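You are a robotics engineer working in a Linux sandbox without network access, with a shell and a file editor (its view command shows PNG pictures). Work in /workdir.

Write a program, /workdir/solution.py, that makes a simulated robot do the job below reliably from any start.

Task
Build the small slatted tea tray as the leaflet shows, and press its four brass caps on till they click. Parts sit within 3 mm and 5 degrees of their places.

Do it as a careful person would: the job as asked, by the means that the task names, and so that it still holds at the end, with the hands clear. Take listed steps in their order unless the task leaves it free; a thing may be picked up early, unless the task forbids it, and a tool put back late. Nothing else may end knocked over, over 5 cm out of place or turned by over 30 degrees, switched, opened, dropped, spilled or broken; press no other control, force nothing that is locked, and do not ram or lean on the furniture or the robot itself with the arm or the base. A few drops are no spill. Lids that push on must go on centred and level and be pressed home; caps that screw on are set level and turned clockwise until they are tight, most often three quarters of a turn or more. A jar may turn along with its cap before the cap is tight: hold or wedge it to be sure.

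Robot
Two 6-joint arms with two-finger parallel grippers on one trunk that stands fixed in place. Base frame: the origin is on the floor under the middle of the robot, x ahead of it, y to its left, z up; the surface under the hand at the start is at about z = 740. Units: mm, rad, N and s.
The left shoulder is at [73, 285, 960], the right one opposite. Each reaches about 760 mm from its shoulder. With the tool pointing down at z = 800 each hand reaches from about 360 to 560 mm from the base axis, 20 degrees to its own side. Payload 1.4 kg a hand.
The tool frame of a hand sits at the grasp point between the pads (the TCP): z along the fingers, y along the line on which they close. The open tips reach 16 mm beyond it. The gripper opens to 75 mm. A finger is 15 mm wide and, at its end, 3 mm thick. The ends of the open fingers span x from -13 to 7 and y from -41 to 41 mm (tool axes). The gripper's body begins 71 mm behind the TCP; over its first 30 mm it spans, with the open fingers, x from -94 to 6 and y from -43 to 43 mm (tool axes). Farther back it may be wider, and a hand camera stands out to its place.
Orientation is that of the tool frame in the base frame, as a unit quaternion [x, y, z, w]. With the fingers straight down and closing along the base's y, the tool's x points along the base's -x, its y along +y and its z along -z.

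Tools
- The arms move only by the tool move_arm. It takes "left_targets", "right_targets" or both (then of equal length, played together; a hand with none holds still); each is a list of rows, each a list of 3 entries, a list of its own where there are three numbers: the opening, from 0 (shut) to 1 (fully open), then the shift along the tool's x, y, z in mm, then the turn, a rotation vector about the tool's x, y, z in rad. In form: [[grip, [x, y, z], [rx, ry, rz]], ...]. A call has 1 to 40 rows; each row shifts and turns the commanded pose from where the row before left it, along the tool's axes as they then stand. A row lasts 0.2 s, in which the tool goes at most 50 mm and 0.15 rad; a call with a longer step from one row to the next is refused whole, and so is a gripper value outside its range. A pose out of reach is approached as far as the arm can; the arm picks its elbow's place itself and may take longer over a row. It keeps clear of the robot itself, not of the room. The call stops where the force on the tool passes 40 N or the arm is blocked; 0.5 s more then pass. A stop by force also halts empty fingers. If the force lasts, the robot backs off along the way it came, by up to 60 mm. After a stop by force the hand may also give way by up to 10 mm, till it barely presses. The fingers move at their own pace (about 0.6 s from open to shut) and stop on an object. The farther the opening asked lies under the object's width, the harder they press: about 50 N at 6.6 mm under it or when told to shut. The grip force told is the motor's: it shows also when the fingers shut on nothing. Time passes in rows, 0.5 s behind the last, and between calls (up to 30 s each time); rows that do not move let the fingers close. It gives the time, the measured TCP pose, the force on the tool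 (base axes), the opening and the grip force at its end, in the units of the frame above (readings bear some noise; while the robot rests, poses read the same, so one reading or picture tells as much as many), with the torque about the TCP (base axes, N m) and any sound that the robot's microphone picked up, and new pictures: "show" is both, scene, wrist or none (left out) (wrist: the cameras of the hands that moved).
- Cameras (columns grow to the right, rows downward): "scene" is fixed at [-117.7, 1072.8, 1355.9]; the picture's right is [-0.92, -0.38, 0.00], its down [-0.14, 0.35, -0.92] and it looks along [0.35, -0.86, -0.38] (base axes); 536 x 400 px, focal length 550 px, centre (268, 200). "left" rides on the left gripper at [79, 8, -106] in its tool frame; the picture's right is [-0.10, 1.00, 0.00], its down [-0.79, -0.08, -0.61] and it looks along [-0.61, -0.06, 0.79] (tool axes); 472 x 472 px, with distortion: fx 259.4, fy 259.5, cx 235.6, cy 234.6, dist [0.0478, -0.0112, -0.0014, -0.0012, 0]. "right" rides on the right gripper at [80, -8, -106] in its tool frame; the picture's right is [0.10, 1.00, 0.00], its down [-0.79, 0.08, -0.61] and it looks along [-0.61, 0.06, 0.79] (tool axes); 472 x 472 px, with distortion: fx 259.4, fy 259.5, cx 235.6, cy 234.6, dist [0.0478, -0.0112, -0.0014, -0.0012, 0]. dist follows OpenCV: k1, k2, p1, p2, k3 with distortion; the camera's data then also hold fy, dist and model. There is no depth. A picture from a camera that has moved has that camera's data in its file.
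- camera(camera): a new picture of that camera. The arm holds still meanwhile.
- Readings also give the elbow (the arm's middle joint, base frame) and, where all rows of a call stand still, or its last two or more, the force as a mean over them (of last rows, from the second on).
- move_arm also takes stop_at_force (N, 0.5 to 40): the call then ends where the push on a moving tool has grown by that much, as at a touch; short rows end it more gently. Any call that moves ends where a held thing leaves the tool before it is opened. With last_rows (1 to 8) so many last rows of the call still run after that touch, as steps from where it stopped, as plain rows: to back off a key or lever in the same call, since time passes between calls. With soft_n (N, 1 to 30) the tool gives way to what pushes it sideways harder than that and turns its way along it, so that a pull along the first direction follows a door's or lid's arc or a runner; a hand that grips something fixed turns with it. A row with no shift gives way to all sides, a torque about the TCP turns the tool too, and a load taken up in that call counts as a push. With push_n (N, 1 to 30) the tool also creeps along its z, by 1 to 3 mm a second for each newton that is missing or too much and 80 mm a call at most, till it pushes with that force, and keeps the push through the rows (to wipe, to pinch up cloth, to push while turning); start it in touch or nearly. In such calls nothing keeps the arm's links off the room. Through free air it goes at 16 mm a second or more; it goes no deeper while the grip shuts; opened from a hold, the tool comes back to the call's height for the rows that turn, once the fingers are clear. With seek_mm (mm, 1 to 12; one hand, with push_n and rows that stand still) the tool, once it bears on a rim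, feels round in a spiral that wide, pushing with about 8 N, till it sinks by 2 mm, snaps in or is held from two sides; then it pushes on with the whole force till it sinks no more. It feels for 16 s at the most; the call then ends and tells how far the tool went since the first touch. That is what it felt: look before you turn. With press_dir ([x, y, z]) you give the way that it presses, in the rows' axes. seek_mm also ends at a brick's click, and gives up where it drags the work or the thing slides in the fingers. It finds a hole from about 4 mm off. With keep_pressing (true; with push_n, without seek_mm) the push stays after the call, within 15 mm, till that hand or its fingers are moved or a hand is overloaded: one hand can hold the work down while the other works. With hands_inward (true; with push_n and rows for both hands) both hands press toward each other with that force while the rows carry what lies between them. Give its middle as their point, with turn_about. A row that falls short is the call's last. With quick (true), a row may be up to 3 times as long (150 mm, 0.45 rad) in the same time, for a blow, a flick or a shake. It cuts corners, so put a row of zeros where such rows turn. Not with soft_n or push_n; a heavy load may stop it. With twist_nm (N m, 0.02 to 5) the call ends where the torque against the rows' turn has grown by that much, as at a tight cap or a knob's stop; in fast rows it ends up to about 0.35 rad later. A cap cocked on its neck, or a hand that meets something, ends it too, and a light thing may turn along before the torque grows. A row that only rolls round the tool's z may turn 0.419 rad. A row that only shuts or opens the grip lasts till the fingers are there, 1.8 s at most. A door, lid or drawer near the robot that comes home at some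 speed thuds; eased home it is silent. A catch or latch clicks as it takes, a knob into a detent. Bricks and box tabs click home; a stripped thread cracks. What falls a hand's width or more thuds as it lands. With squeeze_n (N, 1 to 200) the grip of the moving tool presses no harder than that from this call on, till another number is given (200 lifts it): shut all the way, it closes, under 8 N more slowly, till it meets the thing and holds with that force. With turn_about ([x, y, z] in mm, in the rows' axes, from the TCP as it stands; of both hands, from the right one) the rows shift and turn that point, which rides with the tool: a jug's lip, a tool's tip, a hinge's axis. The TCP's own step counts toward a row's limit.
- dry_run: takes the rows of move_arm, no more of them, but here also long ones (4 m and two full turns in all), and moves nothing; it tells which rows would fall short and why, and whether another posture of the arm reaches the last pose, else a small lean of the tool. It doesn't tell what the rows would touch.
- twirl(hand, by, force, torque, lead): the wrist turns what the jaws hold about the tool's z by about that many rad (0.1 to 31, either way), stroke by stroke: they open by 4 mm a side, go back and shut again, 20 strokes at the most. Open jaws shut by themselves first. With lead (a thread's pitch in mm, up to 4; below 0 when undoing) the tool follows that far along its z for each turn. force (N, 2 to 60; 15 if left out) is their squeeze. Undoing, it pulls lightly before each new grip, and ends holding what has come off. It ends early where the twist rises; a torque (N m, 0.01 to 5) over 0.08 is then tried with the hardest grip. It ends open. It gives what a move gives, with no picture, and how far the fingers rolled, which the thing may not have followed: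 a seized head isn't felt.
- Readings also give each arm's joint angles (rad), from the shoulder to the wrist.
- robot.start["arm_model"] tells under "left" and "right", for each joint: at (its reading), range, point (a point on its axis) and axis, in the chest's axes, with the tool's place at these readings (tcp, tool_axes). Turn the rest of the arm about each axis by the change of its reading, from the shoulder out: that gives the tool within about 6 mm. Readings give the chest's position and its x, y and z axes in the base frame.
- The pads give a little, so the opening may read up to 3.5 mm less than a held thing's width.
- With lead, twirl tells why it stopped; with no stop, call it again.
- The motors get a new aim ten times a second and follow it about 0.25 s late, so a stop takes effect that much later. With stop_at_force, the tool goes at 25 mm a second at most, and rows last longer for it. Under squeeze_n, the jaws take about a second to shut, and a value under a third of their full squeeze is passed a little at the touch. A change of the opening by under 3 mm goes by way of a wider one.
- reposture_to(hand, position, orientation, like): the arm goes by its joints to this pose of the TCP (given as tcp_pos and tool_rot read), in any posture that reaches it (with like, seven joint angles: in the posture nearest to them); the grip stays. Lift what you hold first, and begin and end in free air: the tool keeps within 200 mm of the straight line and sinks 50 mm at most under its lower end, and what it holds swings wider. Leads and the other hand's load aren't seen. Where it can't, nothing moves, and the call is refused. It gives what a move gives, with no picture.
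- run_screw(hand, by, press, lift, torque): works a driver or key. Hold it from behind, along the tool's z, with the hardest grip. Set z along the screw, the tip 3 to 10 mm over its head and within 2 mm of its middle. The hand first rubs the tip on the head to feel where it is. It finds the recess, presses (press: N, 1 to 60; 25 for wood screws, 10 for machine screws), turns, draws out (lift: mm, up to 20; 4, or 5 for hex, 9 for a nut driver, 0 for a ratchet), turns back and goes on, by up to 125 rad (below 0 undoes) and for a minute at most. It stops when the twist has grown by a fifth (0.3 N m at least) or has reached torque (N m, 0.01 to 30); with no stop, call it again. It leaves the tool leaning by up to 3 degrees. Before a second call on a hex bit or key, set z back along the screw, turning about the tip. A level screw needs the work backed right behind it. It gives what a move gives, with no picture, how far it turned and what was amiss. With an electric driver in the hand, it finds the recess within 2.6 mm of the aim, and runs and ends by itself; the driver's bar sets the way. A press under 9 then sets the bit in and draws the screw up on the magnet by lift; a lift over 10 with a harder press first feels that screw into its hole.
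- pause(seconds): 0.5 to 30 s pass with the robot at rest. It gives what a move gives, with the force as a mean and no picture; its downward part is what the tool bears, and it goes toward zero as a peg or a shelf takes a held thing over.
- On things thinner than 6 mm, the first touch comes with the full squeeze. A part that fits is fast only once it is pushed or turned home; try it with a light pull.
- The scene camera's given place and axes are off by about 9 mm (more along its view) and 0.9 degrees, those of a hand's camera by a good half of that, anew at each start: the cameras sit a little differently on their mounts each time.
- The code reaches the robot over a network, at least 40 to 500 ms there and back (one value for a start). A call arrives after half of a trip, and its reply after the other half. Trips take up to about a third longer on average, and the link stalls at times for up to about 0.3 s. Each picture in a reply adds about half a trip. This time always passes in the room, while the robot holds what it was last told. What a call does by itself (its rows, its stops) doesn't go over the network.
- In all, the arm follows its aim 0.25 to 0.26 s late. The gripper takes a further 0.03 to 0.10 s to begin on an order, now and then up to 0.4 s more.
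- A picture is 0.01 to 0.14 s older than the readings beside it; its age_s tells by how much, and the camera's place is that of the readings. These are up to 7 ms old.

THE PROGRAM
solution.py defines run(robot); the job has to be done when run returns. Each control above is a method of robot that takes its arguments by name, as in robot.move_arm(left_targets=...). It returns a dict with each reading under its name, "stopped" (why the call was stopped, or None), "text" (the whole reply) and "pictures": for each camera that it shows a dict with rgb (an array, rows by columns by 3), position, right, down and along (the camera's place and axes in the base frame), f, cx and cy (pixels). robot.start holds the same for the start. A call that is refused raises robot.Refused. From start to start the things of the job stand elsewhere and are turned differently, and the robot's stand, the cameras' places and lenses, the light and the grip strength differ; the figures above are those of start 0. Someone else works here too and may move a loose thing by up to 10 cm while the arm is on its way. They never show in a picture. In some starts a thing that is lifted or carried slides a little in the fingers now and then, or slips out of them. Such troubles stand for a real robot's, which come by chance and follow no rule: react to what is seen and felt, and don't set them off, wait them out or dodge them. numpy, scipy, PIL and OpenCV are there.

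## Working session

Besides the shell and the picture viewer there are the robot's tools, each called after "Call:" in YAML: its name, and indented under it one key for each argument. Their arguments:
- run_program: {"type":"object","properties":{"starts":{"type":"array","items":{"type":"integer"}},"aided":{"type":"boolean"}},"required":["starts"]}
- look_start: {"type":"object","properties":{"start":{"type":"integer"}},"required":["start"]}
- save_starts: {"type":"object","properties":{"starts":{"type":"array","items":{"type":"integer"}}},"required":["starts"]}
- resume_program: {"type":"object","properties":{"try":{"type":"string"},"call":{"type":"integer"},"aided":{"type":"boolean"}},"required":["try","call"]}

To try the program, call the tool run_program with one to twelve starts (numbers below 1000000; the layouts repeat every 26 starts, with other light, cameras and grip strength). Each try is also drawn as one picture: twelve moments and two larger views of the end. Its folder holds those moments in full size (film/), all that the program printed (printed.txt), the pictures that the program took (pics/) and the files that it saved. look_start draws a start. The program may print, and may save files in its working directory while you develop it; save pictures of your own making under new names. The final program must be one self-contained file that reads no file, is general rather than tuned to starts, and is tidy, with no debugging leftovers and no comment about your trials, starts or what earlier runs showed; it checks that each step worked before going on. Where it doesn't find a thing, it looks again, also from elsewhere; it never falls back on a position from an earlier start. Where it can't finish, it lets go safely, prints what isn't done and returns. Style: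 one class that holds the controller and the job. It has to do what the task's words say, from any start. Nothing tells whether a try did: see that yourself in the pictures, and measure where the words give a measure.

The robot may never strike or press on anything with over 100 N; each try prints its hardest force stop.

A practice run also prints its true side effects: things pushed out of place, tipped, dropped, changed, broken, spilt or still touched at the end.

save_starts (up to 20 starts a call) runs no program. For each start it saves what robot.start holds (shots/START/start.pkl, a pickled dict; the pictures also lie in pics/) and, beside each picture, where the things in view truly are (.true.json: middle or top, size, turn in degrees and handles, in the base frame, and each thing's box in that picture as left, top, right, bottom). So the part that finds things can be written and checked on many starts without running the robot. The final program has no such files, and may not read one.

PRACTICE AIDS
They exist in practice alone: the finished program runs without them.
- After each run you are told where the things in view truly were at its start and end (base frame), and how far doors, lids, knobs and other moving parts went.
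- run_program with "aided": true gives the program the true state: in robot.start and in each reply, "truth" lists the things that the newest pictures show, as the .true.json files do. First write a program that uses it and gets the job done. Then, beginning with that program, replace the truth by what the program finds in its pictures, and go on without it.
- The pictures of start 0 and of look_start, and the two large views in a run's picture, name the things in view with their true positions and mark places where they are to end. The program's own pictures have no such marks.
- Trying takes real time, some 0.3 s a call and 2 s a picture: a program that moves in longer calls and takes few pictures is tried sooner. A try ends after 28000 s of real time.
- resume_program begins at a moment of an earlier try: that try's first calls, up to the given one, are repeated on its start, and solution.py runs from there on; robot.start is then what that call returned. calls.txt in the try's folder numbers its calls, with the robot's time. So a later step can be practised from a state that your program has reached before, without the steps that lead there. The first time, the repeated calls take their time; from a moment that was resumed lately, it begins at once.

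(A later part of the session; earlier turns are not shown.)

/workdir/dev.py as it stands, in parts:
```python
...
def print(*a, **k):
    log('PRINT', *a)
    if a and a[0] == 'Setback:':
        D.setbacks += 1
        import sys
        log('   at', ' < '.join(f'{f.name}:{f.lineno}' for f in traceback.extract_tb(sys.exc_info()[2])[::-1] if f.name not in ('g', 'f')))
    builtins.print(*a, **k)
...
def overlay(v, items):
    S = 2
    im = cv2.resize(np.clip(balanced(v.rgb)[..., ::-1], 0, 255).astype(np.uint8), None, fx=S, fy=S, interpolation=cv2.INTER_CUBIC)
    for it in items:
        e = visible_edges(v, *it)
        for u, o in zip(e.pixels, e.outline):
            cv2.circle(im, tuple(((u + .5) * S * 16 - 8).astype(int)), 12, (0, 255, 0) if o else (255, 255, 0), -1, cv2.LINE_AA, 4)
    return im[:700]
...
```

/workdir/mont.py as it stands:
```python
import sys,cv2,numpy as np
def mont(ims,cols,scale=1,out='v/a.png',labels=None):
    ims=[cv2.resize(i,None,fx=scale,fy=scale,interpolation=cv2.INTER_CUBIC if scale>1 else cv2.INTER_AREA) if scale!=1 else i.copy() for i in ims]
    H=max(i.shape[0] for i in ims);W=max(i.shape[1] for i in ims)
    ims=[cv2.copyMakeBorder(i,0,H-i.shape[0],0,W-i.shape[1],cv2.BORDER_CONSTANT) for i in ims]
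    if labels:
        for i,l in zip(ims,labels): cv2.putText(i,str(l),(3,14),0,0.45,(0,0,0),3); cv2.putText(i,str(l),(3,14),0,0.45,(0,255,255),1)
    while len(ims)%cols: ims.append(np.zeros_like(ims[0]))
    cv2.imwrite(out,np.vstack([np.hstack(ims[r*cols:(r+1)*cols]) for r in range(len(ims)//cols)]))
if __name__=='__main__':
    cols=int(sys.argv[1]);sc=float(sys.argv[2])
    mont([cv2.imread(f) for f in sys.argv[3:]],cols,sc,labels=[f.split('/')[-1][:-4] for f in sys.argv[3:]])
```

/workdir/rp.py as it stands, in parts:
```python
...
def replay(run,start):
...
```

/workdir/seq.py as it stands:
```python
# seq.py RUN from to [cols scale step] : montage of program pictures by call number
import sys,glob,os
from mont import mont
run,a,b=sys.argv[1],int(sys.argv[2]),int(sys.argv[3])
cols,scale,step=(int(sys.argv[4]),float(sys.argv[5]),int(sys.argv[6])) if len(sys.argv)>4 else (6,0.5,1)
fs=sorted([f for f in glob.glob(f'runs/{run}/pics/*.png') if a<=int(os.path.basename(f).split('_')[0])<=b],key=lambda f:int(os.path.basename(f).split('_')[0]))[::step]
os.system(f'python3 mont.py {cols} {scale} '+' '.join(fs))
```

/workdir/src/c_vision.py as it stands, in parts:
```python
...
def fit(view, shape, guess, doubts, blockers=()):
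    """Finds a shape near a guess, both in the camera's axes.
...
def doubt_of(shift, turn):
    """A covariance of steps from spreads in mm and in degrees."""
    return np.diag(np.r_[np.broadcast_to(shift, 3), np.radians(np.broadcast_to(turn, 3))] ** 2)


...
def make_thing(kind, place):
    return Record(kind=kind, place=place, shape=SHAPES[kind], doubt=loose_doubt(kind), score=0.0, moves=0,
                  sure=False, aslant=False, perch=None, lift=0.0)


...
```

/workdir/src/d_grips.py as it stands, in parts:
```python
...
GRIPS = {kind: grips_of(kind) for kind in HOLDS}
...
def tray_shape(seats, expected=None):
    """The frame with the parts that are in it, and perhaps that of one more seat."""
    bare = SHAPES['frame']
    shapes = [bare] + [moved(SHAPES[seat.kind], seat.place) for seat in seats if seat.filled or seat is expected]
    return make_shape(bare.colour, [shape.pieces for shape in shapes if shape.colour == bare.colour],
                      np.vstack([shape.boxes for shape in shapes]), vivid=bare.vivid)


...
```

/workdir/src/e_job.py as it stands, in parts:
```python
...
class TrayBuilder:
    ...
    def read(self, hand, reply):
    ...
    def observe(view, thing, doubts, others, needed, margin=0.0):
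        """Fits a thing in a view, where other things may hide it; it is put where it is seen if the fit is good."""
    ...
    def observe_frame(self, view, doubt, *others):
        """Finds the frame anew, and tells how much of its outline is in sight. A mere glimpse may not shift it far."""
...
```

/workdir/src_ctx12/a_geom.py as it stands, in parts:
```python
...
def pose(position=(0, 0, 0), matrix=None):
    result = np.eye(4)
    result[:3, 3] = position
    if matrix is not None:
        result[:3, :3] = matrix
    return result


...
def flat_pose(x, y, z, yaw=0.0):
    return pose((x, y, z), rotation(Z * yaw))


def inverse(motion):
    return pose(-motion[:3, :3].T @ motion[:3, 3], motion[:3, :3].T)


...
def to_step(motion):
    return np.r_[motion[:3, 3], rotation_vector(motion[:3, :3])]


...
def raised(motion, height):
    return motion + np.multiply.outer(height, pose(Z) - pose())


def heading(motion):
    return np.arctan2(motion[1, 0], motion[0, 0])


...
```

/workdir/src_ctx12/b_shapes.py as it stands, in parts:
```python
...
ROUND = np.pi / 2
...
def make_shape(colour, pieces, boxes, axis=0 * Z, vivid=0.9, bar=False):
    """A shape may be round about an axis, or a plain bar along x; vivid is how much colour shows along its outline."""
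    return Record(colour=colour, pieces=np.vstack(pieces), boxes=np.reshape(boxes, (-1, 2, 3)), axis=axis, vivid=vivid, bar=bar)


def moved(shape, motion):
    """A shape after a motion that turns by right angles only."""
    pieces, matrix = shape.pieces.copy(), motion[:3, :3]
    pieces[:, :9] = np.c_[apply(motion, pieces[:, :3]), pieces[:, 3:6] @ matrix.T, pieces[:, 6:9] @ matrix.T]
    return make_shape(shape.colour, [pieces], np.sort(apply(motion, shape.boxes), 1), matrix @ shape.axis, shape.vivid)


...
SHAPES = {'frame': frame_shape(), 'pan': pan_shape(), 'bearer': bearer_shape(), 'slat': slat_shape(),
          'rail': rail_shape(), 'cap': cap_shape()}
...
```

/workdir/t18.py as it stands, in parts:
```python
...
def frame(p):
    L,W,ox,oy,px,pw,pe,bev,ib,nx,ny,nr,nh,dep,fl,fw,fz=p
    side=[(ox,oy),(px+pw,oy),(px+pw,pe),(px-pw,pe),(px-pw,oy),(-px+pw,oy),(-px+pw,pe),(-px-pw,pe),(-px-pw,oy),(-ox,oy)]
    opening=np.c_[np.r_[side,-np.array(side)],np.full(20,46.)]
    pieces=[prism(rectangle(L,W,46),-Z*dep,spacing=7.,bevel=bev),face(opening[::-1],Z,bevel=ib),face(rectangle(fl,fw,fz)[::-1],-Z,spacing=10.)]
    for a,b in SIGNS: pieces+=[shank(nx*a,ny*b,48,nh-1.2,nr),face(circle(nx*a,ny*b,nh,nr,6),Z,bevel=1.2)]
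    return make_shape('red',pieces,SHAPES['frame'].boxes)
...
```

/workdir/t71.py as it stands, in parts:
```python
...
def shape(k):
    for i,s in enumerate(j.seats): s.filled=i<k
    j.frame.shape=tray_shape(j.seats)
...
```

View /workdir/v/a.png

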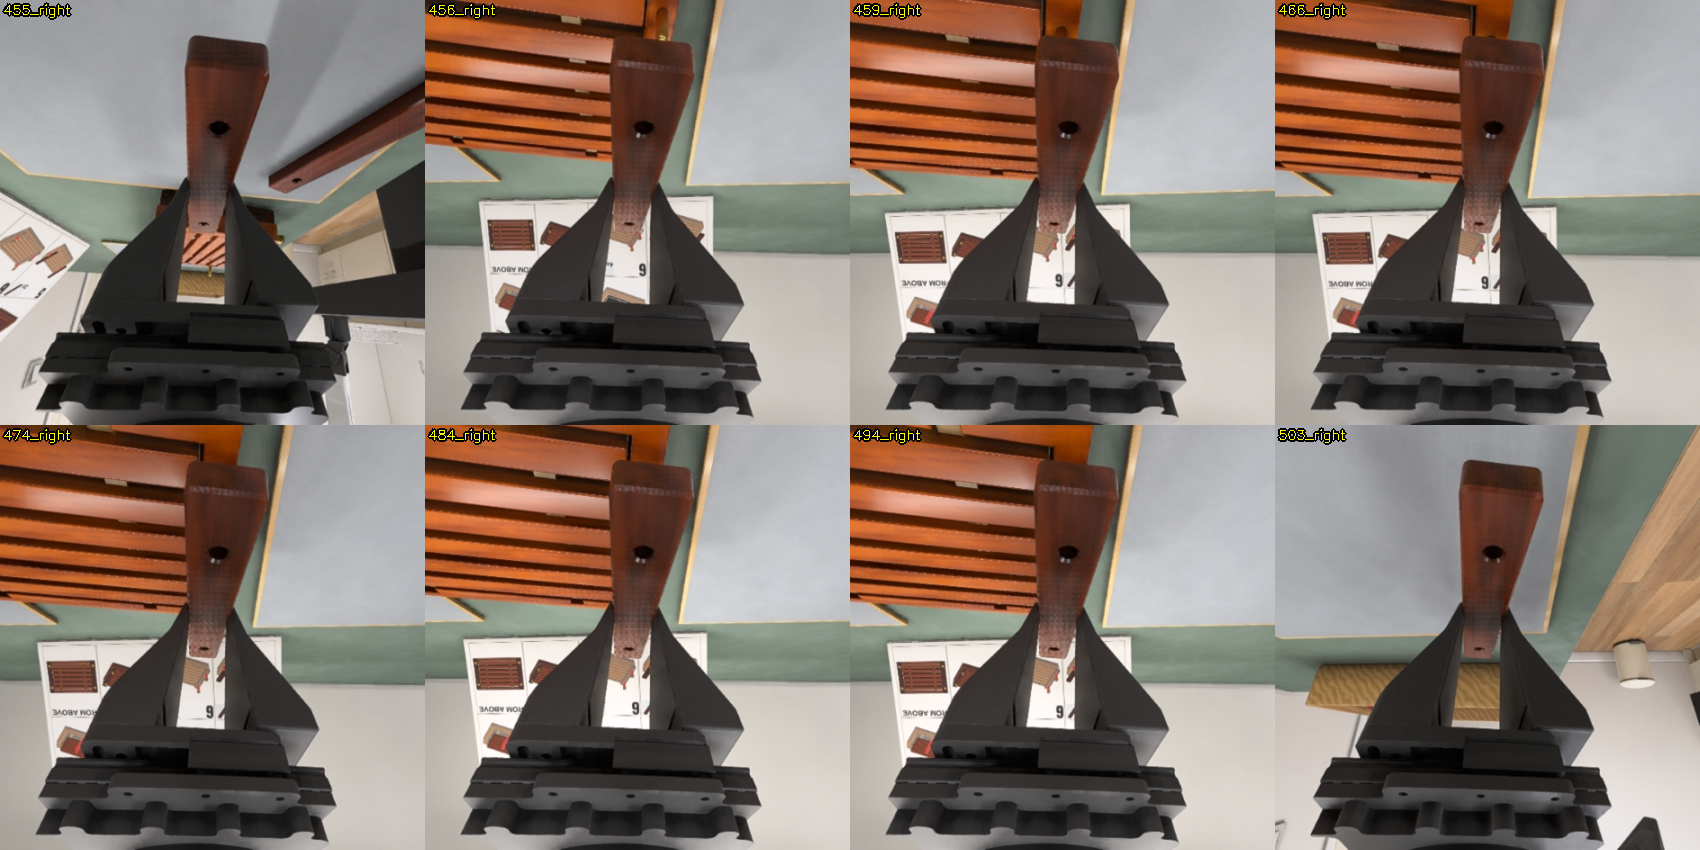

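```bash
cd /workdir && sed -n 159,175p src/d_grips.py | cut -c1-150; sed -n 100,130p src/b_shapes.py | cut -c1-150; cat > t73.py <<'E'
import sys
exec(open('rp.py').read())
run,start,k=sys.argv[1],int(sys.argv[2]),int(sys.argv[3]);x,y,yaw=map(float,sys.argv[4:7]);ns=list(map(int,sys.argv[7:]))
j,V,byn=replay(run,start)
for i,s in enumerate(j.seats): s.filled=i<9
j.frame.shape=tray_shape(j.seats)
T0=flat_pose(x,y,740,np.radians(yaw));j.frame.place=T0.copy()
v=V(ns[0],22.5);hand=v.hand
seat=min(j.seats[9:11],key=lambda s:np.linalg.norm((T0@s.place-hand.tool)[:3,3]))
if k: 
    for s in j.seats[9:11]: s.filled=s is not seat
    j.frame.shape=tray_shape(j.seats)
rail=make_thing('rail',np.eye(4));best=None
for t in GRIPS['rail'].turns:
    p=raised(T0@seat.place@t,65);f=fit(v,rail.shape,inverse(v.camera)@p,[doubt_of((4,3,4),(2,3,2))]*2)
    if best is None or f.merit>best.merit: best=f
hold=inverse(hand.tool)@v.camera@best.place;print('rail',best.merit)
rich=make_shape('red',[j.frame.shape.pieces]+[moved(SHAPES['bearer'],s.place).pieces for s in j.seats[1:3]],j.frame.shape.boxes,vivid=j.frame.shape.vivid)
ims=[]
for i,n in enumerate(ns):
    v=V(n,22.5);rail.place=hand.tool@hold
    j.observe_frame(v,doubt_of((3,3,2),(.4,.4,1)) if i==0 else j.frame.doubt+(doubt_of((2,2,.5),(.1,.1,1)) if i>1 else doubt_of(1,.3)),rail)
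    d=to_step(inverse(T0)@j.frame.place);off=(inverse(j.frame.place)@rail.place)[:3,3]-seat.place[:3,3]
    fr=Record(**{**vars(j.frame),'shape':rich});f=j.observe(v,fr,[doubt_of((4,3,2),(.4,.4,1))]*2,[rail],0,1.0);e=to_step(inverse(T0)@fr.place)
    print(n,'est',d[:3].round(1),np.degrees(d[3:]).round(1),'sd',np.sqrt(np.diag(j.frame.doubt))[:3].round(2),'rail off',off.round(1),'| rich',e[:3].round(1),np.degrees(e[3:]).round(1),round(f.merit,2))
    ims.append(overlay(v,[(rich,inverse(v.camera)@j.frame.place)])[:520,:760])
while len(ims)%2: ims.append(ims[0]*0)
cv2.imwrite('v/a.png',np.vstack([np.hstack(ims[i:i+2]) for i in range(0,min(len(ims),4),2)]))
E
python3 t73.py 040_start49 49 0 480 -41 -101 456 459 466 474 484 494
```

```text
                    (0, 2.5, -9, 0, 0, 0, 0.3, -0.4, 0.3, -0.4),
                    (0, -2.5, -10, 0, 0, 0, -0.3, -0.4, -0.3, -0.4),
                    (0, 0, -14, 0, 0, 0, 0, -0.8, 0, -0.8)],
           'rail': STIR + [(0, 0, -11, 0, 0, 0, 0, -0.7, 0, -0.7)],
           'cap': STIR + [(0, 0, -4, 0, 0, 0, 0, -0.8, 0, -0.8)]}
ENTERED = {'pan': 7.0, 'bearer': 5.5, 'slat': 10.0, 'rail': 5.5, 'cap': 2.0}

# After a miss, the aim is shifted in turn by these steps (along, across, up), as far as suits the part.
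AIMS = np.array([(3.5, 0, -1.5), (-3.5, 0, 1.5), (0, 3, 0), (0, -3, 0), (6, 0, -2.5), (-6, 0, 2.5),
                 (3, 3, 0), (-3, -3, 0), (3, -3, 0), (-3, 3, 0)])
AIM_SHARES = {'pan': (0.5, 0.5, 1), 'bearer': (0.3, 0.3, 1), 'slat': (0, 0.7, 1), 'rail': (1, 0.7, 0), 'cap': (1, 1, 0)}


def corners_of(kind):
    length, width, height = SIZES[kind]
    return np.vstack([rectangle(length / 2, width / 2, z) for z in (0, height)])

    pieces = [face(outline, normal, bevel=0.35, spacing=7.0) for outline, normal in (
        (rectangle(114, 76, RIM_HEIGHT), Z), (rectangle(114, 76, 24)[::-1], -Z), (rectangle(112, 73.8, 5.5)[::-1], -Z))]
    pieces.append(face(opening[::-1], Z, bevel=0.35))
    boxes = [box((-111.5, 111.5), (-73.5, 73.5), (6.5, 7))]
    for sign in (1, -1):
        boxes += [box((100 * sign, 111.5 * sign), (-73.5, 73.5), (7, 24)),
                  box((-111.5, 111.5), (64 * sign, 73.5 * sign), (7, 24)),
                  box((100 * sign, 114 * sign), (-76, 76), (24, RIM_HEIGHT)),
                  box((-114, 114), (70 * sign, 76 * sign), (24, RIM_HEIGHT))]
        boxes += [box(span, (64 * sign, 70 * sign), (24, RIM_HEIGHT)) for span in ((-100, -66), (-54, 54), (66, 100))]
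    for a, b in SIGNS:
        pieces += [edge((114 * a, 76 * b, 24), (114 * a, 76 * b, RIM_HEIGHT), (a, b, 0), bevel=2.5, spacing=7.0),
                   shank(PIN_X * a, PIN_Y * b, RIM_HEIGHT + 2, PIN_HEIGHT - 1.2, 2.9),
                   face(circle(PIN_X * a, PIN_Y * b, PIN_HEIGHT, 2.9, 6), Z, bevel=1.3)]
        boxes.append(box((PIN_X * a - 2.3, PIN_X * a + 2.3), (PIN_Y * b - 2.3, PIN_Y * b + 2.3), (24, PIN_HEIGHT - 1)))
    return make_shape('red', pieces, boxes, vivid=0.75)


def finger_shape(width):
    front = [(5.94, 2.68, 13.57), (6.17, 7.46, -14.1), (6.1, 23.0, -51.4)]
    back = [(5.01, 0.19, 14.3), (-8.42, -0.19, 11.41), (-60.0, 2.65, -47.8)]
    pieces = []
    for sign in (1, -1):
        outer, inner = [(np.array(line) + Y * width / 2) * (1, sign, 1) for line in (front, back)]
        pieces += [edge(a, b, Y * sign, ROUND, 0.0, 3.0) for a, b in zip(outer, outer[1:])]
        pieces.append(edge(inner[0], outer[0], Z + X, ROUND, 0.0, 1.2))
        if width > 30:
            pieces += [edge(a, b, -Y * sign, ROUND, 0.0, 4.0) for a, b in zip(inner, inner[1:])]
    return make_shape('black', pieces, [])


rail 0.7901003850738545
456 est [-0.6  2.1  1.2] [-0.   0.4  0.6] sd [0.3  0.56 0.48] rail off [ 0.7 -2.9 59.7] | rich [-0.7  2.3  1.1] [0.  0.6 0.8] 0.94
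459 est [-1.7  2.   2.5] [0.1 0.7 0.7] sd [0.27 0.48 0.36] rail off [-10.3   2.2  34.1] | rich [0.3 2.1 2.4] [0.2 0.8 0.7] 0.96
466 est [-5.7  1.2  2.1] [0.  0.7 0.8] sd [0.19 0.36 0.26] rail off [-3.8  0.8 31.2] | rich [-6.6  0.9  2.4] [-0.1  0.6  0.7] 0.98
474 est [-5.5  1.1  2.7] [-0.   0.7  0.9] sd [0.2  0.31 0.22] rail off [-2.9 -1.  27.1] | rich [-6.2  0.3  3.3] [-0.2  0.5  0.7] 0.98
484 est [-6.3  0.5  2.2] [-0.1  0.7  0.9] sd [0.23 0.32 0.23] rail off [-0.6 -0.5 31.3] | rich [-6.4  0.5  2.1] [-0.1  0.7  0.9] 0.98
494 est [-5.4  0.6  2.7] [-0.1  0.7  0.9] sd [0.2  0.3  0.21] rail off [-2.7 -1.9 26.9] | rich [-6.1  0.1  3.1] [-0.2  0.6  0.7] 0.98
```

View /workdir/v/a.png

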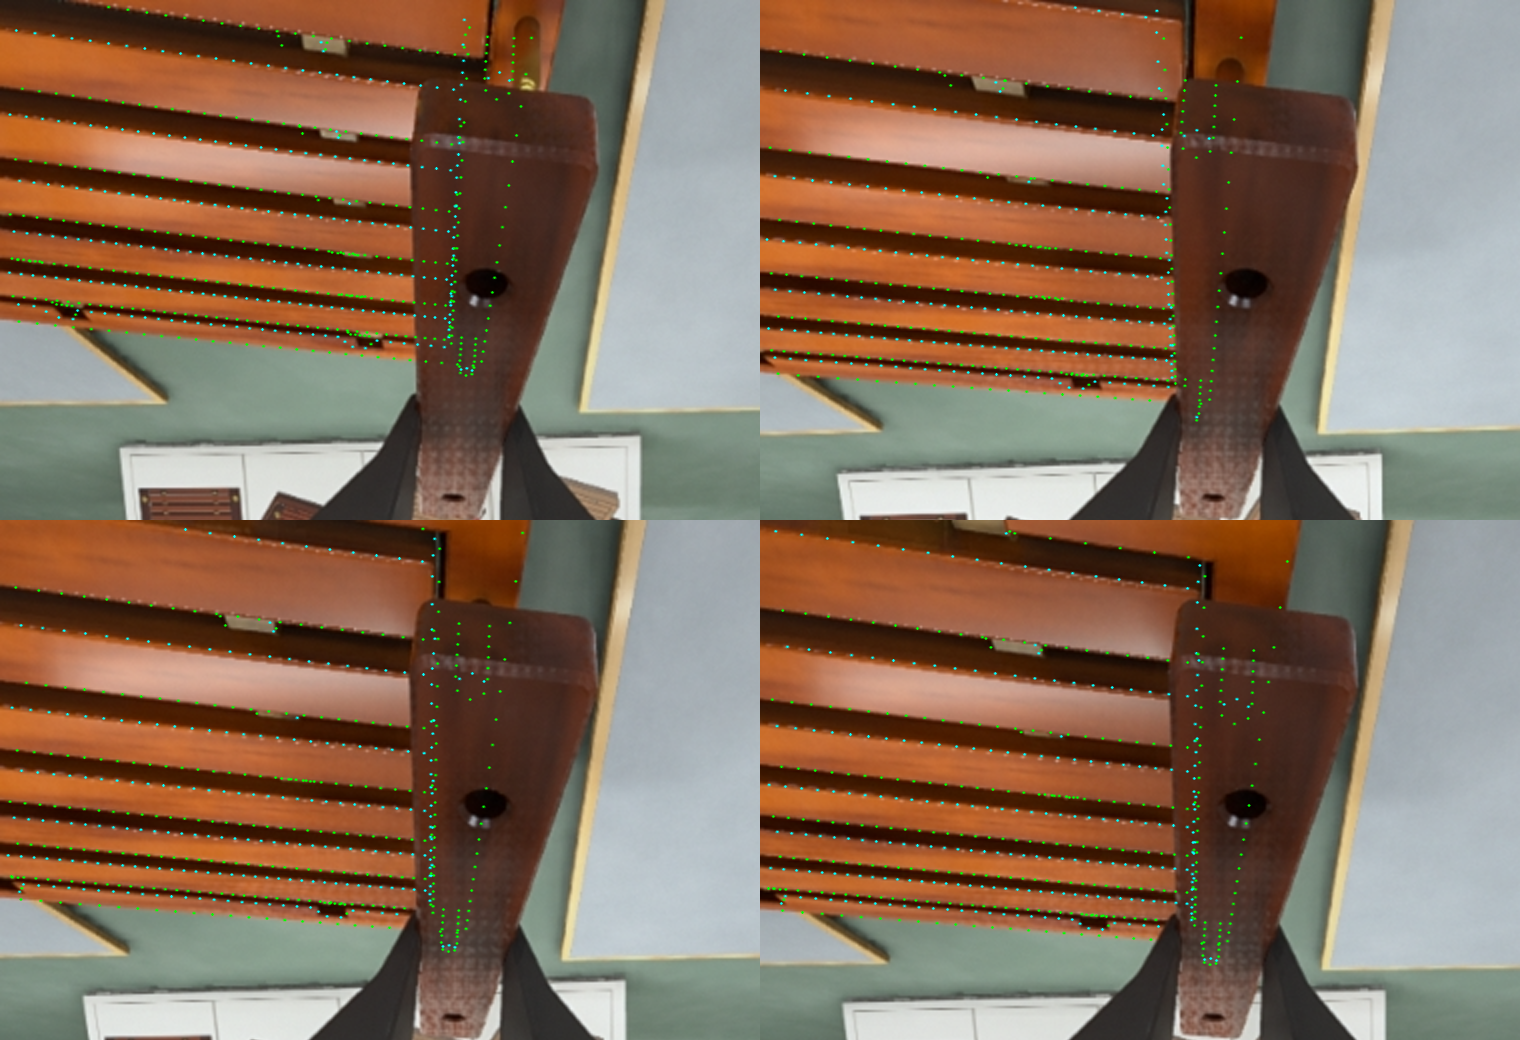

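```bash
cd /workdir && python3 seq.py 041_start27 400 560 14 0.24 1; cp v/a.png v/b.png; python3 seq.py 041_start31 340 570 14 0.24 1; python3 -c "
import cv2,numpy as np
cv2.imwrite('v/a.png',np.vstack([cv2.imread('v/b.png'),cv2.imread('v/a.png')]))"
```

```text
(no output)
```

View /workdir/v/a.png

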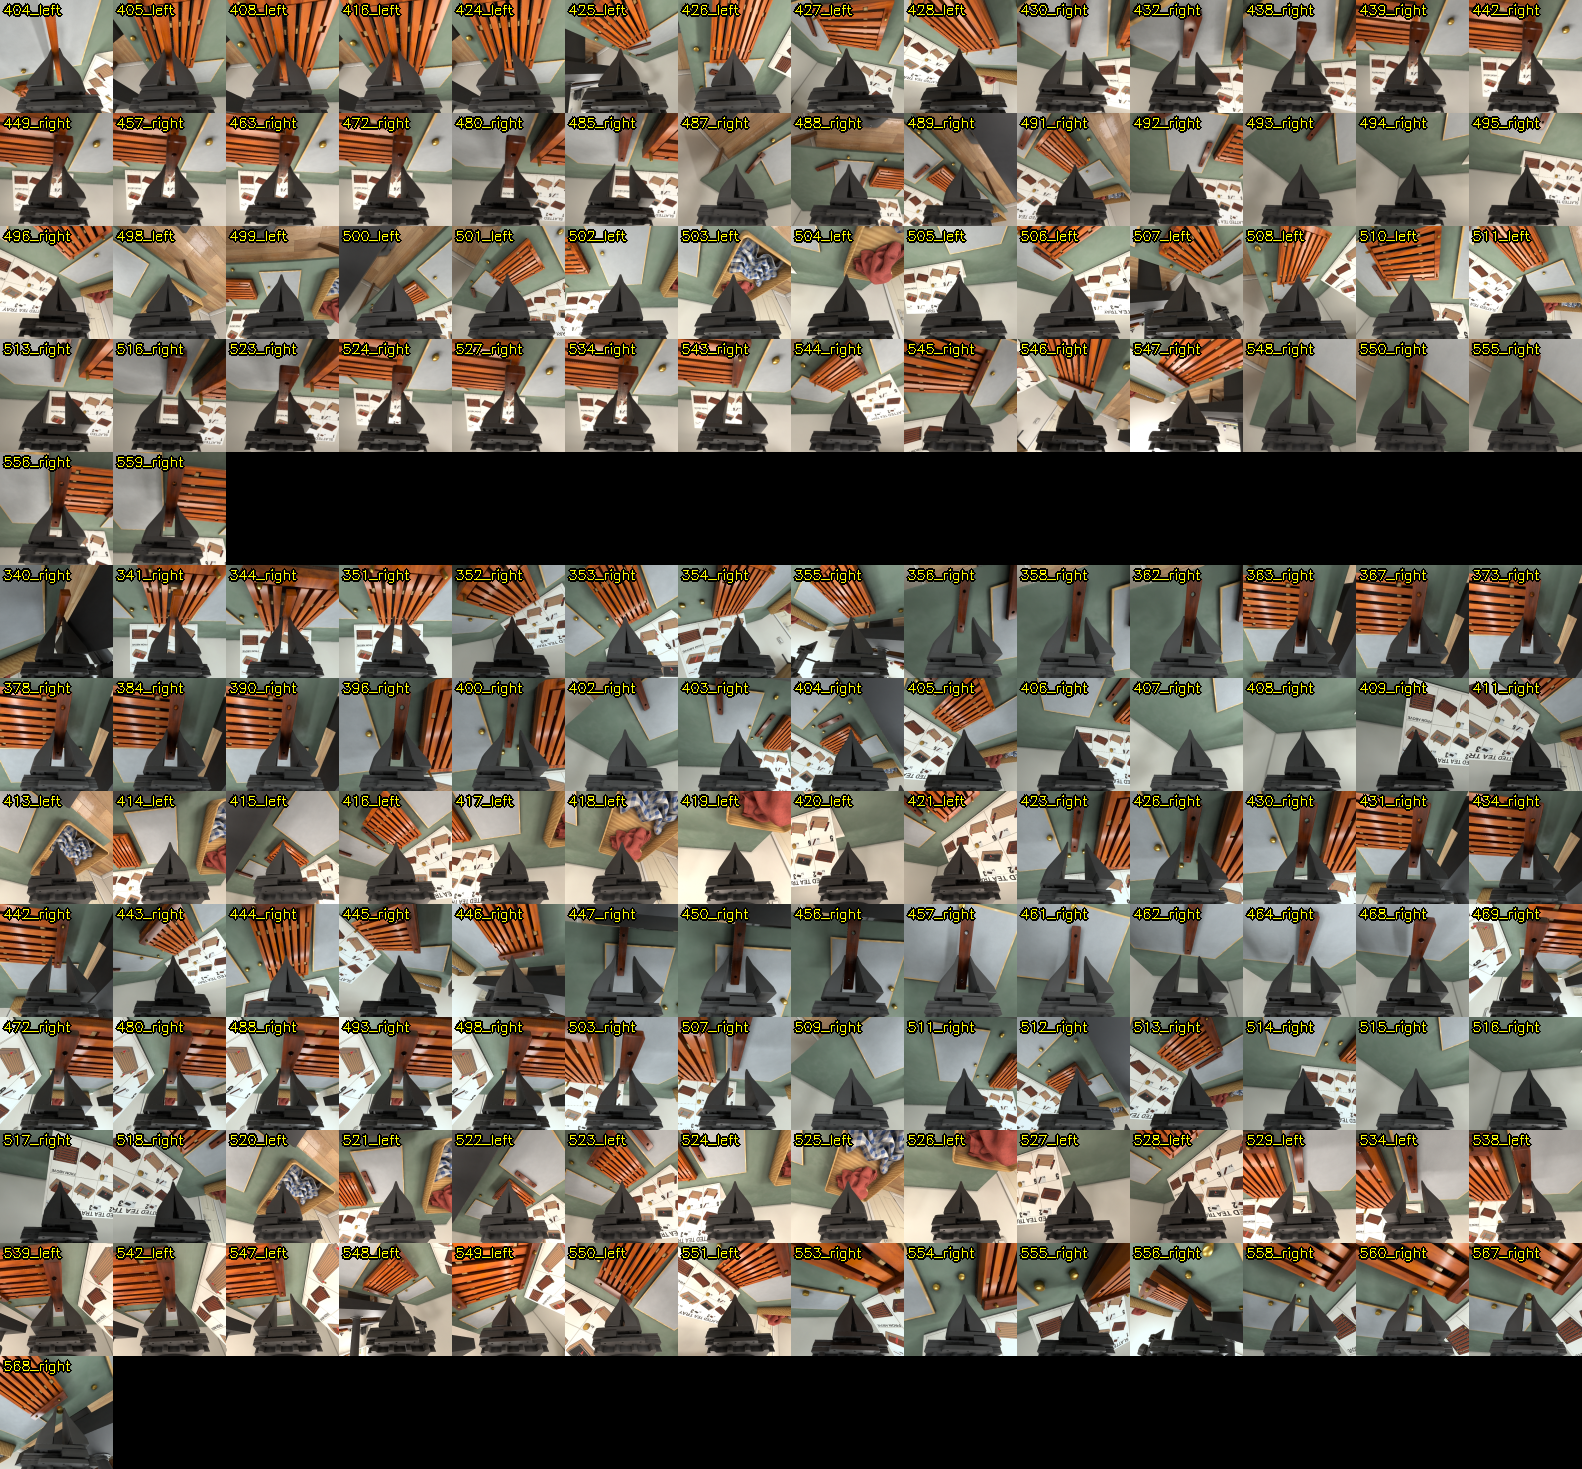

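```bash
cd /workdir && cat > t74.py <<'E'
import sys
exec(open('rp.py').read())
run,start=sys.argv[1],int(sys.argv[2]);x,y,yaw=map(float,sys.argv[3:6])
j,V,byn=replay(run,start);T0=flat_pose(x,y,740,np.radians(yaw));ims=[]
for arg in sys.argv[6:]:
    k,*ns=map(int,arg.split(','))
    for i,s in enumerate(j.seats): s.filled=i<9
    v=V(ns[0],22.5);hand=v.hand
    seat=min(j.seats[9:11],key=lambda s:np.linalg.norm((T0@s.place-hand.tool)[:3,3]))
    if k: 
        for s in j.seats[9:11]: s.filled=s is not seat
    sh=j.frame.shape=tray_shape(j.seats);j.frame.place=T0.copy()
    rail=make_thing('rail',np.eye(4));best=None
    for t in GRIPS['rail'].turns:
        p=raised(T0@seat.place@t,65);f=fit(v,rail.shape,inverse(v.camera)@p,[doubt_of((4,3,4),(2,3,2))]*2)
        if best is None or f.merit>best.merit: best=f
    hold=inverse(hand.tool)@v.camera@best.place;print(run,'rail merit',round(best.merit,2),'seat',seat.place[0,3])
    P=np.vstack([sh.pieces]+[moved(SHAPES['bearer'],s.place).pieces for s in j.seats[1:3]])
    P[np.abs(P[:,3])>.9,11]*=.15
    rich=make_shape('red',[P],sh.boxes,vivid=sh.vivid)
    for i,n in enumerate(ns):
        v=V(n,22.5);rail.place=hand.tool@hold
        f=fit(v,rail.shape,inverse(v.camera)@rail.place,[doubt_of((1,.4,1),(.5,1,.5))]*2);rail.place=v.camera@f.place;rm=f.merit
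        j.observe_frame(v,doubt_of((3,3,2),(.4,.4,1)) if i==0 else j.frame.doubt+(doubt_of((2,2,.5),(.1,.1,1)) if i>1 else doubt_of(1,.3)),rail)
        res=[]
        for dx in (-9,-6,-3,0,3,6,9):
            fr=Record(**{**vars(j.frame),'shape':rich,'place':j.frame.place@pose((dx,0,0))});f=j.observe(v,fr,[doubt_of((1.5,1,1),(.2,.2,.5))],[rail],0,1.0);res.append((f.support,fr.place))
        m,good=max(res,key=lambda r:r[0])
        o=lambda F:(lambda M:np.r_[M[:3,3]-seat.place[:3,3],(np.degrees(heading(M)-ROUND)+90)%180-90].round(1))(inverse(F)@rail.place)
        print(' ',n,'rail',round(rm,2),'off(est)',o(j.frame.place),'off(rich)',o(good),round(m,2),'rich-T0',to_step(inverse(T0)@good)[:3].round(1))
        if i<2: ims.append(overlay(v,[(rich,inverse(v.camera)@good),(rail.shape,inverse(v.camera)@rail.place)])[:560,100:800])
cv2.imwrite(f'v/r{start}.png',np.vstack([np.hstack(ims[i:i+2]) for i in range(0,len(ims),2)]))
E
python3 t74.py 041_start27 27 453 -13 -94 0,439,442,449,457,463,472 0,524,527,534 > v/1.txt 2>&1 & python3 t74.py 041_start31 31 391 2 176 0,363,367,373,378,384,390 0,431,434 1,469,472,480,488,493,498 > v/2.txt 2>&1; wait; python3 t74.py 040_start49 49 480 -41 -101 0,456,459,466,474,484,494; cat v/1.txt v/2.txt
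```

```text
040_start49 rail merit 0.79 seat -107.0
  456 rail 0.8 off(est) [ 0.7 -3.  59.7 -0.3] off(rich) [ 6.4 -2.9 59.3 -0.1] 0.94 rich-T0 [-6.2  1.5  1.8]
  459 rail 0.72 off(est) [-10.4   2.1  33.8   0.5] off(rich) [-5.1  2.1 33.6  0.7] 0.97 rich-T0 [-7.1  1.6  2.8]
  466 rail 0.83 off(est) [-7.4  1.6 33.4 -0.3] off(rich) [-2.4  1.7 33.3 -0.3] 0.94 rich-T0 [-6.8  1.1  2.2]
  474 rail 0.85 off(est) [-3.1 -0.1 29.4 -0.1] off(rich) [-1.3  0.  29.2 -0. ] 0.92 rich-T0 [-6.7  1.   2.8]
  484 rail 0.85 off(est) [-0.2  0.4 33.6 -0. ] off(rich) [-0.1  0.5 33.5 -0.1] 0.94 rich-T0 [-6.6  0.6  2.1]
  494 rail 0.85 off(est) [-2.4 -1.  29.2 -0. ] off(rich) [-1.5 -1.  29.1  0.1] 0.94 rich-T0 [-6.3  0.4  2.9]
041_start27 rail merit 0.81 seat -107.0
  439 rail 0.8 off(est) [ 1.6 -0.6 58.6  0.1] off(rich) [ 1.6 -0.6 58.8  0.1] 0.82 rich-T0 [-3.  -2.   0.3]
  442 rail 0.73 off(est) [-0.4  0.8 24.9  0.4] off(rich) [-0.5  1.  24.8  0.4] 0.89 rich-T0 [-3.7 -4.1  3. ]
  449 rail 0.77 off(est) [ 0.2 -1.1 23.8  0.5] off(rich) [-0.5 -1.  23.7  0.5] 0.91 rich-T0 [-3.4 -3.8  3. ]
  457 rail 0.74 off(est) [-0.9  0.7 28.4  0.2] off(rich) [-1.   0.8 28.2  0.1] 0.91 rich-T0 [-3.9 -3.8  3.2]
  463 rail 0.73 off(est) [ 0.6 -1.2 22.6  0.3] off(rich) [ 0.6 -0.9 22.4  0.2] 0.92 rich-T0 [-2.9 -4.2  3.5]
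  472 rail 0.74 off(est) [ 0.9 -0.7 29.5  0.1] off(rich) [ 0.9 -0.7 29.5  0.1] 0.88 rich-T0 [-3.7 -4.1  3.2]
041_start27 rail merit 0.85 seat -107.0
  524 rail 0.85 off(est) [ 1.5 -1.  62.6 -0.2] off(rich) [ 1.4 -0.9 62.6 -0.2] 0.86 rich-T0 [-4.2 -2.2  1.7]
  527 rail 0.8 off(est) [ 1.5 -1.6 21.4 -0.1] off(rich) [ 0.5 -0.7 20.8  0.1] 0.84 rich-T0 [-2.6 -4.6  3.5]
  534 rail 0.8 off(est) [ 0.3  1.9 26.5 -0.3] off(rich) [ 0.4  2.4 26.2 -0.6] 0.87 rich-T0 [-3.6 -4.6  3.5]
041_start31 rail merit 0.92 seat 107.0
  363 rail 0.93 off(est) [-3.7 -1.7 66.1 -0.2] off(rich) [-3.  -1.6 65.7 -0.3] 0.86 rich-T0 [1.7 0.  0.5]
  367 rail 0.91 off(est) [-4.1 -0.9 29.3 -0.1] off(rich) [-4.1 -0.9 29.  -0.1] 0.81 rich-T0 [ 2.2 -0.1  0.1]
  373 rail 0.95 off(est) [-3.6  0.6 28.2 -0.1] off(rich) [-3.7  0.6 28.  -0. ] 0.83 rich-T0 [ 2.5 -0.1  0.1]
  378 rail 0.97 off(est) [-6.7  0.7 28.4 -0.1] off(rich) [-6.9  0.7 28.3 -0.1] 0.8 rich-T0 [2.4 0.1 0.1]
  384 rail 0.95 off(est) [-6.7 -0.6 27.5  0.2] off(rich) [-7.1 -0.6 27.2  0.2] 0.81 rich-T0 [ 2.5 -0.   0.1]
  390 rail 0.9 off(est) [-7.8 -0.1 26.8 -0.2] off(rich) [-8.1 -0.1 26.6 -0.2] 0.82 rich-T0 [2.6 0.1 0.3]
041_start31 rail merit 0.95 seat 107.0
  431 rail 0.95 off(est) [-1.4  3.  62.4  0.4] off(rich) [-0.8  3.  62.1  0.3] 0.8 rich-T0 [ 1.1 -1.2  0.2]
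  434 rail 0.94 off(est) [ 0.1  0.1 25.  -0.3] off(rich) [ 0.1 -0.1 24.5 -0.3] 0.77 rich-T0 [ 2.  -1.   0.7]
041_start31 rail merit 0.93 seat -107.0
  469 rail 0.93 off(est) [ 3.7 -0.9 66.  -0.2] off(rich) [ 3.9 -0.8 66.5 -0.2] 0.75 rich-T0 [ 0.1 -0.2  1.3]
  472 rail 0.89 off(est) [ 1.9 -0.7 23.2  0.1] off(rich) [ 2.5 -0.6 23.3 -0. ] 0.88 rich-T0 [-0.8 -0.4  0.8]
  480 rail 0.87 off(est) [ 2.3 -2.3 25.5  0.3] off(rich) [ 2.6 -2.2 25.7  0.2] 0.8 rich-T0 [-0.5  0.3  1.3]
  488 rail 0.87 off(est) [ 0.6 -1.7 26.   0.1] off(rich) [ 1.4 -1.6 26.   0. ] 0.86 rich-T0 [-1.2  0.3  1.5]
  493 rail 0.88 off(est) [ 0.8 -0.8 25.9 -0.1] off(rich) [ 1.  -0.6 26.2 -0.2] 0.83 rich-T0 [-0.7  0.   1.3]
  498 rail 0.89 off(est) [ 2.6 -0.1 21.6 -0.1] off(rich) [ 2.9  0.1 21.7 -0.3] 0.87 rich-T0 [-0.7  0.1  1.5]
```

```bash
cd /workdir && cmp solution.py final_v3.py && echo same && wc -l solution.py && python3 -c "import ast;ast.parse(open('solution.py').read());print('ok')" && grep -n -i -E "open\(|pickle|imwrite|truth|debug|start [0-9]|trial|TODO" solution.py | head -20
```

```text
same
2188 solution.py
ok
```

```bash
cd /workdir && grep -n -E "^class |^def |^    def " solution.py | head -250; grep -c "#" solution.py
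```

```text
14:def rotation(vector):
18:def skew(vector):
23:def spin(axis, angles):
29:def quaternion_matrix(quaternion):
34:def rotation_vector(matrix):
42:def pose(position=(0, 0, 0), matrix=None):
50:def poses(positions, matrices):
56:def flat_pose(x, y, z, yaw=0.0):
60:def inverse(motion):
64:def from_step(step):
68:def to_step(motion):
72:def apply(motion, points):
76:def riding(motions, points):
81:def raised(motion, height):
85:def heading(motion):
89:def between(start, end, count):
96:def unit(vectors):
100:def tool_attitude(yaw, lean=0.0, side=0.0):
115:def forward(root, joints):
125:def solve(root, tools):
146:def joint_room(joints):
151:def reachable(joints):
157:def paced(corners, stride=40.0):
179:def edge(start, end, outward, spread=np.pi / 4, bevel=0.6, spacing=5.0):
190:def face(corners, normal, **style):
197:def prism(corners, depth, **style):
209:def rectangle(half_x, half_y, z):
213:def circle(x, y, z, radius, count=12):
218:def rounded_rectangle(half_x, half_y, z, radius):
224:def shank(x, y, low, high, radius):
228:def lathe(profile, count=16):
240:def box(x, y, z):
244:def box_corners(bounds):
248:def make_shape(colour, pieces, boxes, axis=0 * Z, vivid=0.9, bar=False):
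253:def moved(shape, motion):
264:def frame_shape():
286:def finger_shape(width):
299:def pan_shape():
308:def bearer_shape():
318:def rail_shape():
324:def slat_shape():
329:def cap_shape():
357:def project(lens, points):
367:def sample(image, pixels):
373:def ramp(values, low, high):
377:def blurred(image, sigma):
381:def balanced(rgb):
388:def colour_maps(image):
405:def edge_maps(image):
417:def direction_of(vectors):
421:def gripper_mask(lens, size, mount, width, margin):
435:def picture_layers(view, key):
451:def hidden(points, eye, boxes):
462:def blockers_of(thing, others, margin=0.0):
468:def visible_edges(view, shape, place, blockers=()):
499:def match_scores(view, shape, edges, steps, scale):
514:def search(view, shape, place, doubt, blockers, seed):
537:def edge_offsets(view, edges, reach):
554:def refine(view, shape, place, guess, doubt, blockers):
578:def fit(view, shape, guess, doubts, blockers=()):
599:def tempered(found, guess):
608:def silhouette(view, thing):
619:def dome_shown(view, place):
628:def evidence(view, kind, place):
646:def novelties(view, known, shape):
663:def novelty_scores(news, shape, places, scale):
678:def doubt_of(shift, turn):
683:def loose_doubt(kind):
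688:def make_thing(kind, place):
693:def carry(motion):
699:def carried(doubt, motion):
710:def table_map(views, height, low, high):
730:def footprint(length, width, yaw, reach):
738:def patch_kernel(length, width, border, yaw):
747:def covered(ground, place, length, width):
755:def find_patches(ground, layer, length, width, border, count):
773:def disc(diameter):
777:def table_top(ground):
782:def lay_of_land(ground, known):
801:def blocked_cells(ground, known):
810:def ends_shown(ground, part):
816:def best_views(views, kind, place):
821:    def merit(view):
830:def overlap(first, second):
832:    def share(one, other):
840:def coincide(first, second):
845:def cells(ground, layer, points):
861:def true_root(hand, errors):
865:def tool_pose(hand, joints, errors=None):
870:def joints_for(hand, tools):
874:def mount_pose(hand, errors=None):
878:def camera_pose(hand, joints, errors=None):
882:def slopes(function, values):
888:def weigh(knowledge, doubt):
893:def expected_place(sighting, unknowns):
900:def unknowns_of(sighting):
909:def adjust(sightings, values, middle, spread):
949:def hand_points(opening):
962:def jaws(width, height, side):
973:def gripping_pose(x, y, turn, width, tip_height, height, lean, side):
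983:def grips_of(kind):
1009:def hooks_of(kind):
1017:def make_seats():
1031:def tray_shape(seats, expected=None):
1049:def plain_kind(kind):
1093:def corners_of(kind):
1098:def outline_of(kind):
1103:def levelled(place):
1107:def grasping_pose(place, tools):
1112:def squared(hold, kind):
1124:def turned_about(point, turn):
1128:def relief(ground, things):
1140:def clearance(heights, layer, tools, points):
1146:def stand_gap(hand, joints, points):
1153:def resting(heights, kind, places):
1165:def scattered(kind, places, spread, random, count):
1173:def seek(news, heights, kind, frame, random):
1190:def level_spots(ground, taken, kind, room, random, count=180):
1206:def sliding_ways(ground, start, random, count=40):
1238:class TrayBuilder:
1241:    def __init__(self, robot):
1253:    def make_hand(self, number, name):
1265:    def read(self, hand, reply):
1274:    def play(self, hand, path, look=False):
1300:    def regain(self, hand):
1308:    def view(self, hand):
1317:    def orient(view):
1322:    def set_opening(self, hand, opening):
1327:    def lifted(hand, joints, height):
1331:    def extent(hand):
1336:    def off_stand(self, hand, joints, margin):
1341:    def headroom(self, hand, joints):
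1348:    def route(self, hand, end):
1363:    def travel(self, hand, joints, look=False):
1372:    def lookout(self, hand, bearing, distance, lean):
1377:    def park(self, hand, station=PARKED):
1382:    def column(self, hand, tool, start, end, stride=8.0):
1387:    def land(self, hand, tool, tolerance=0.7, rise=20.0, look=False, tries=4):
1402:    def rise(self, hand, height, look=False):
1407:    def calibrate(self):
1444:    def adopt(self, sightings, values, middle, spread):
1451:    def survey(self, hand):
1455:    def sight_fingers(self, hand):
1470:    def spot_frame(views, colours, count):
1478:    def look_round(self):
1494:    def viewpoints(self, hand, centre, distance, count):
1516:    def close_views(self, centre, distance, count):
1523:    def take_stock(self, views):
1544:    def gather(self, ground, views, kinds, region):
1562:    def examine(self, views, thing, others):
1568:    def identify(self, part):
1584:    def observe(view, thing, doubts, others, needed, margin=0.0):
1595:    def observe_loose(self, view, thing, doubt):
1610:    def observe_frame(self, view, doubt, *others):
1622:    def observe_held(self, view):
1637:    def check_grip(hand):
1641:    def things(self, *left_out):
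1645:    def open_seats(self, kind):
1648:    def loose_parts(self, kind):
1651:    def misses_at(self, part):
1655:    def update_heights(self):
1660:    def pose_costs(self, hand, tools, openings, heights, seat=False):
1679:    def seat_pose_costs(self, hand, frame, tools, openings, heights):
1684:    def take_costs(self, hand, thing, heights):
1692:    def spot_costs(self, hand, kind, spots):
1698:    def give_costs(self, hand, kind, seat, frame, heights):
1706:    def spots(self, kind):
1720:    def plan(self, parts, seat=None):
1742:    def plan_rake(self, parts):
1763:    def site_cost(self, frame, in_way=()):
1778:    def plan_drag(self):
1802:    def grasp(self, plan):
1837:    def pick(self, plan):
1845:    def let_go(self, hand, room=12):
1850:    def put_down(self, hand):
1874:    def rake(self, plan):
1900:    def drag(self, plan):
1915:    def empty_hands(self):
1936:    def loaded(hand, tool, loads):
1943:    def mouth_for(self, hand, seat):
1950:    def insert(self, hand, seat, mouth):
1978:    def try_seat(self, hand, seat, mouth, attempt):
1996:    def enter(self, hand, mouth, aim, attempt):
2022:    def sunk(hand, mouth):
2027:    def lower(self, hand, tool, height):
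2034:    def press(self, hand, tool, attempt):
2049:    def release(self, hand, seat):
2060:    def mark(self, seat, filled):
2067:    def seat_views(self, seat, share):
2077:    def review(self, seat, *views):
2103:    def fetch(self, parts, seat=None):
2122:    def bring_frame_near(self):
2131:    def account_for_parts(self):
2138:    def lay_strays_flat(self):
2142:    def fill_seats(self):
2150:    def inspect(self):
2154:    def build(self):
2176:    def finish(self):
2187:def run(robot):
37
```

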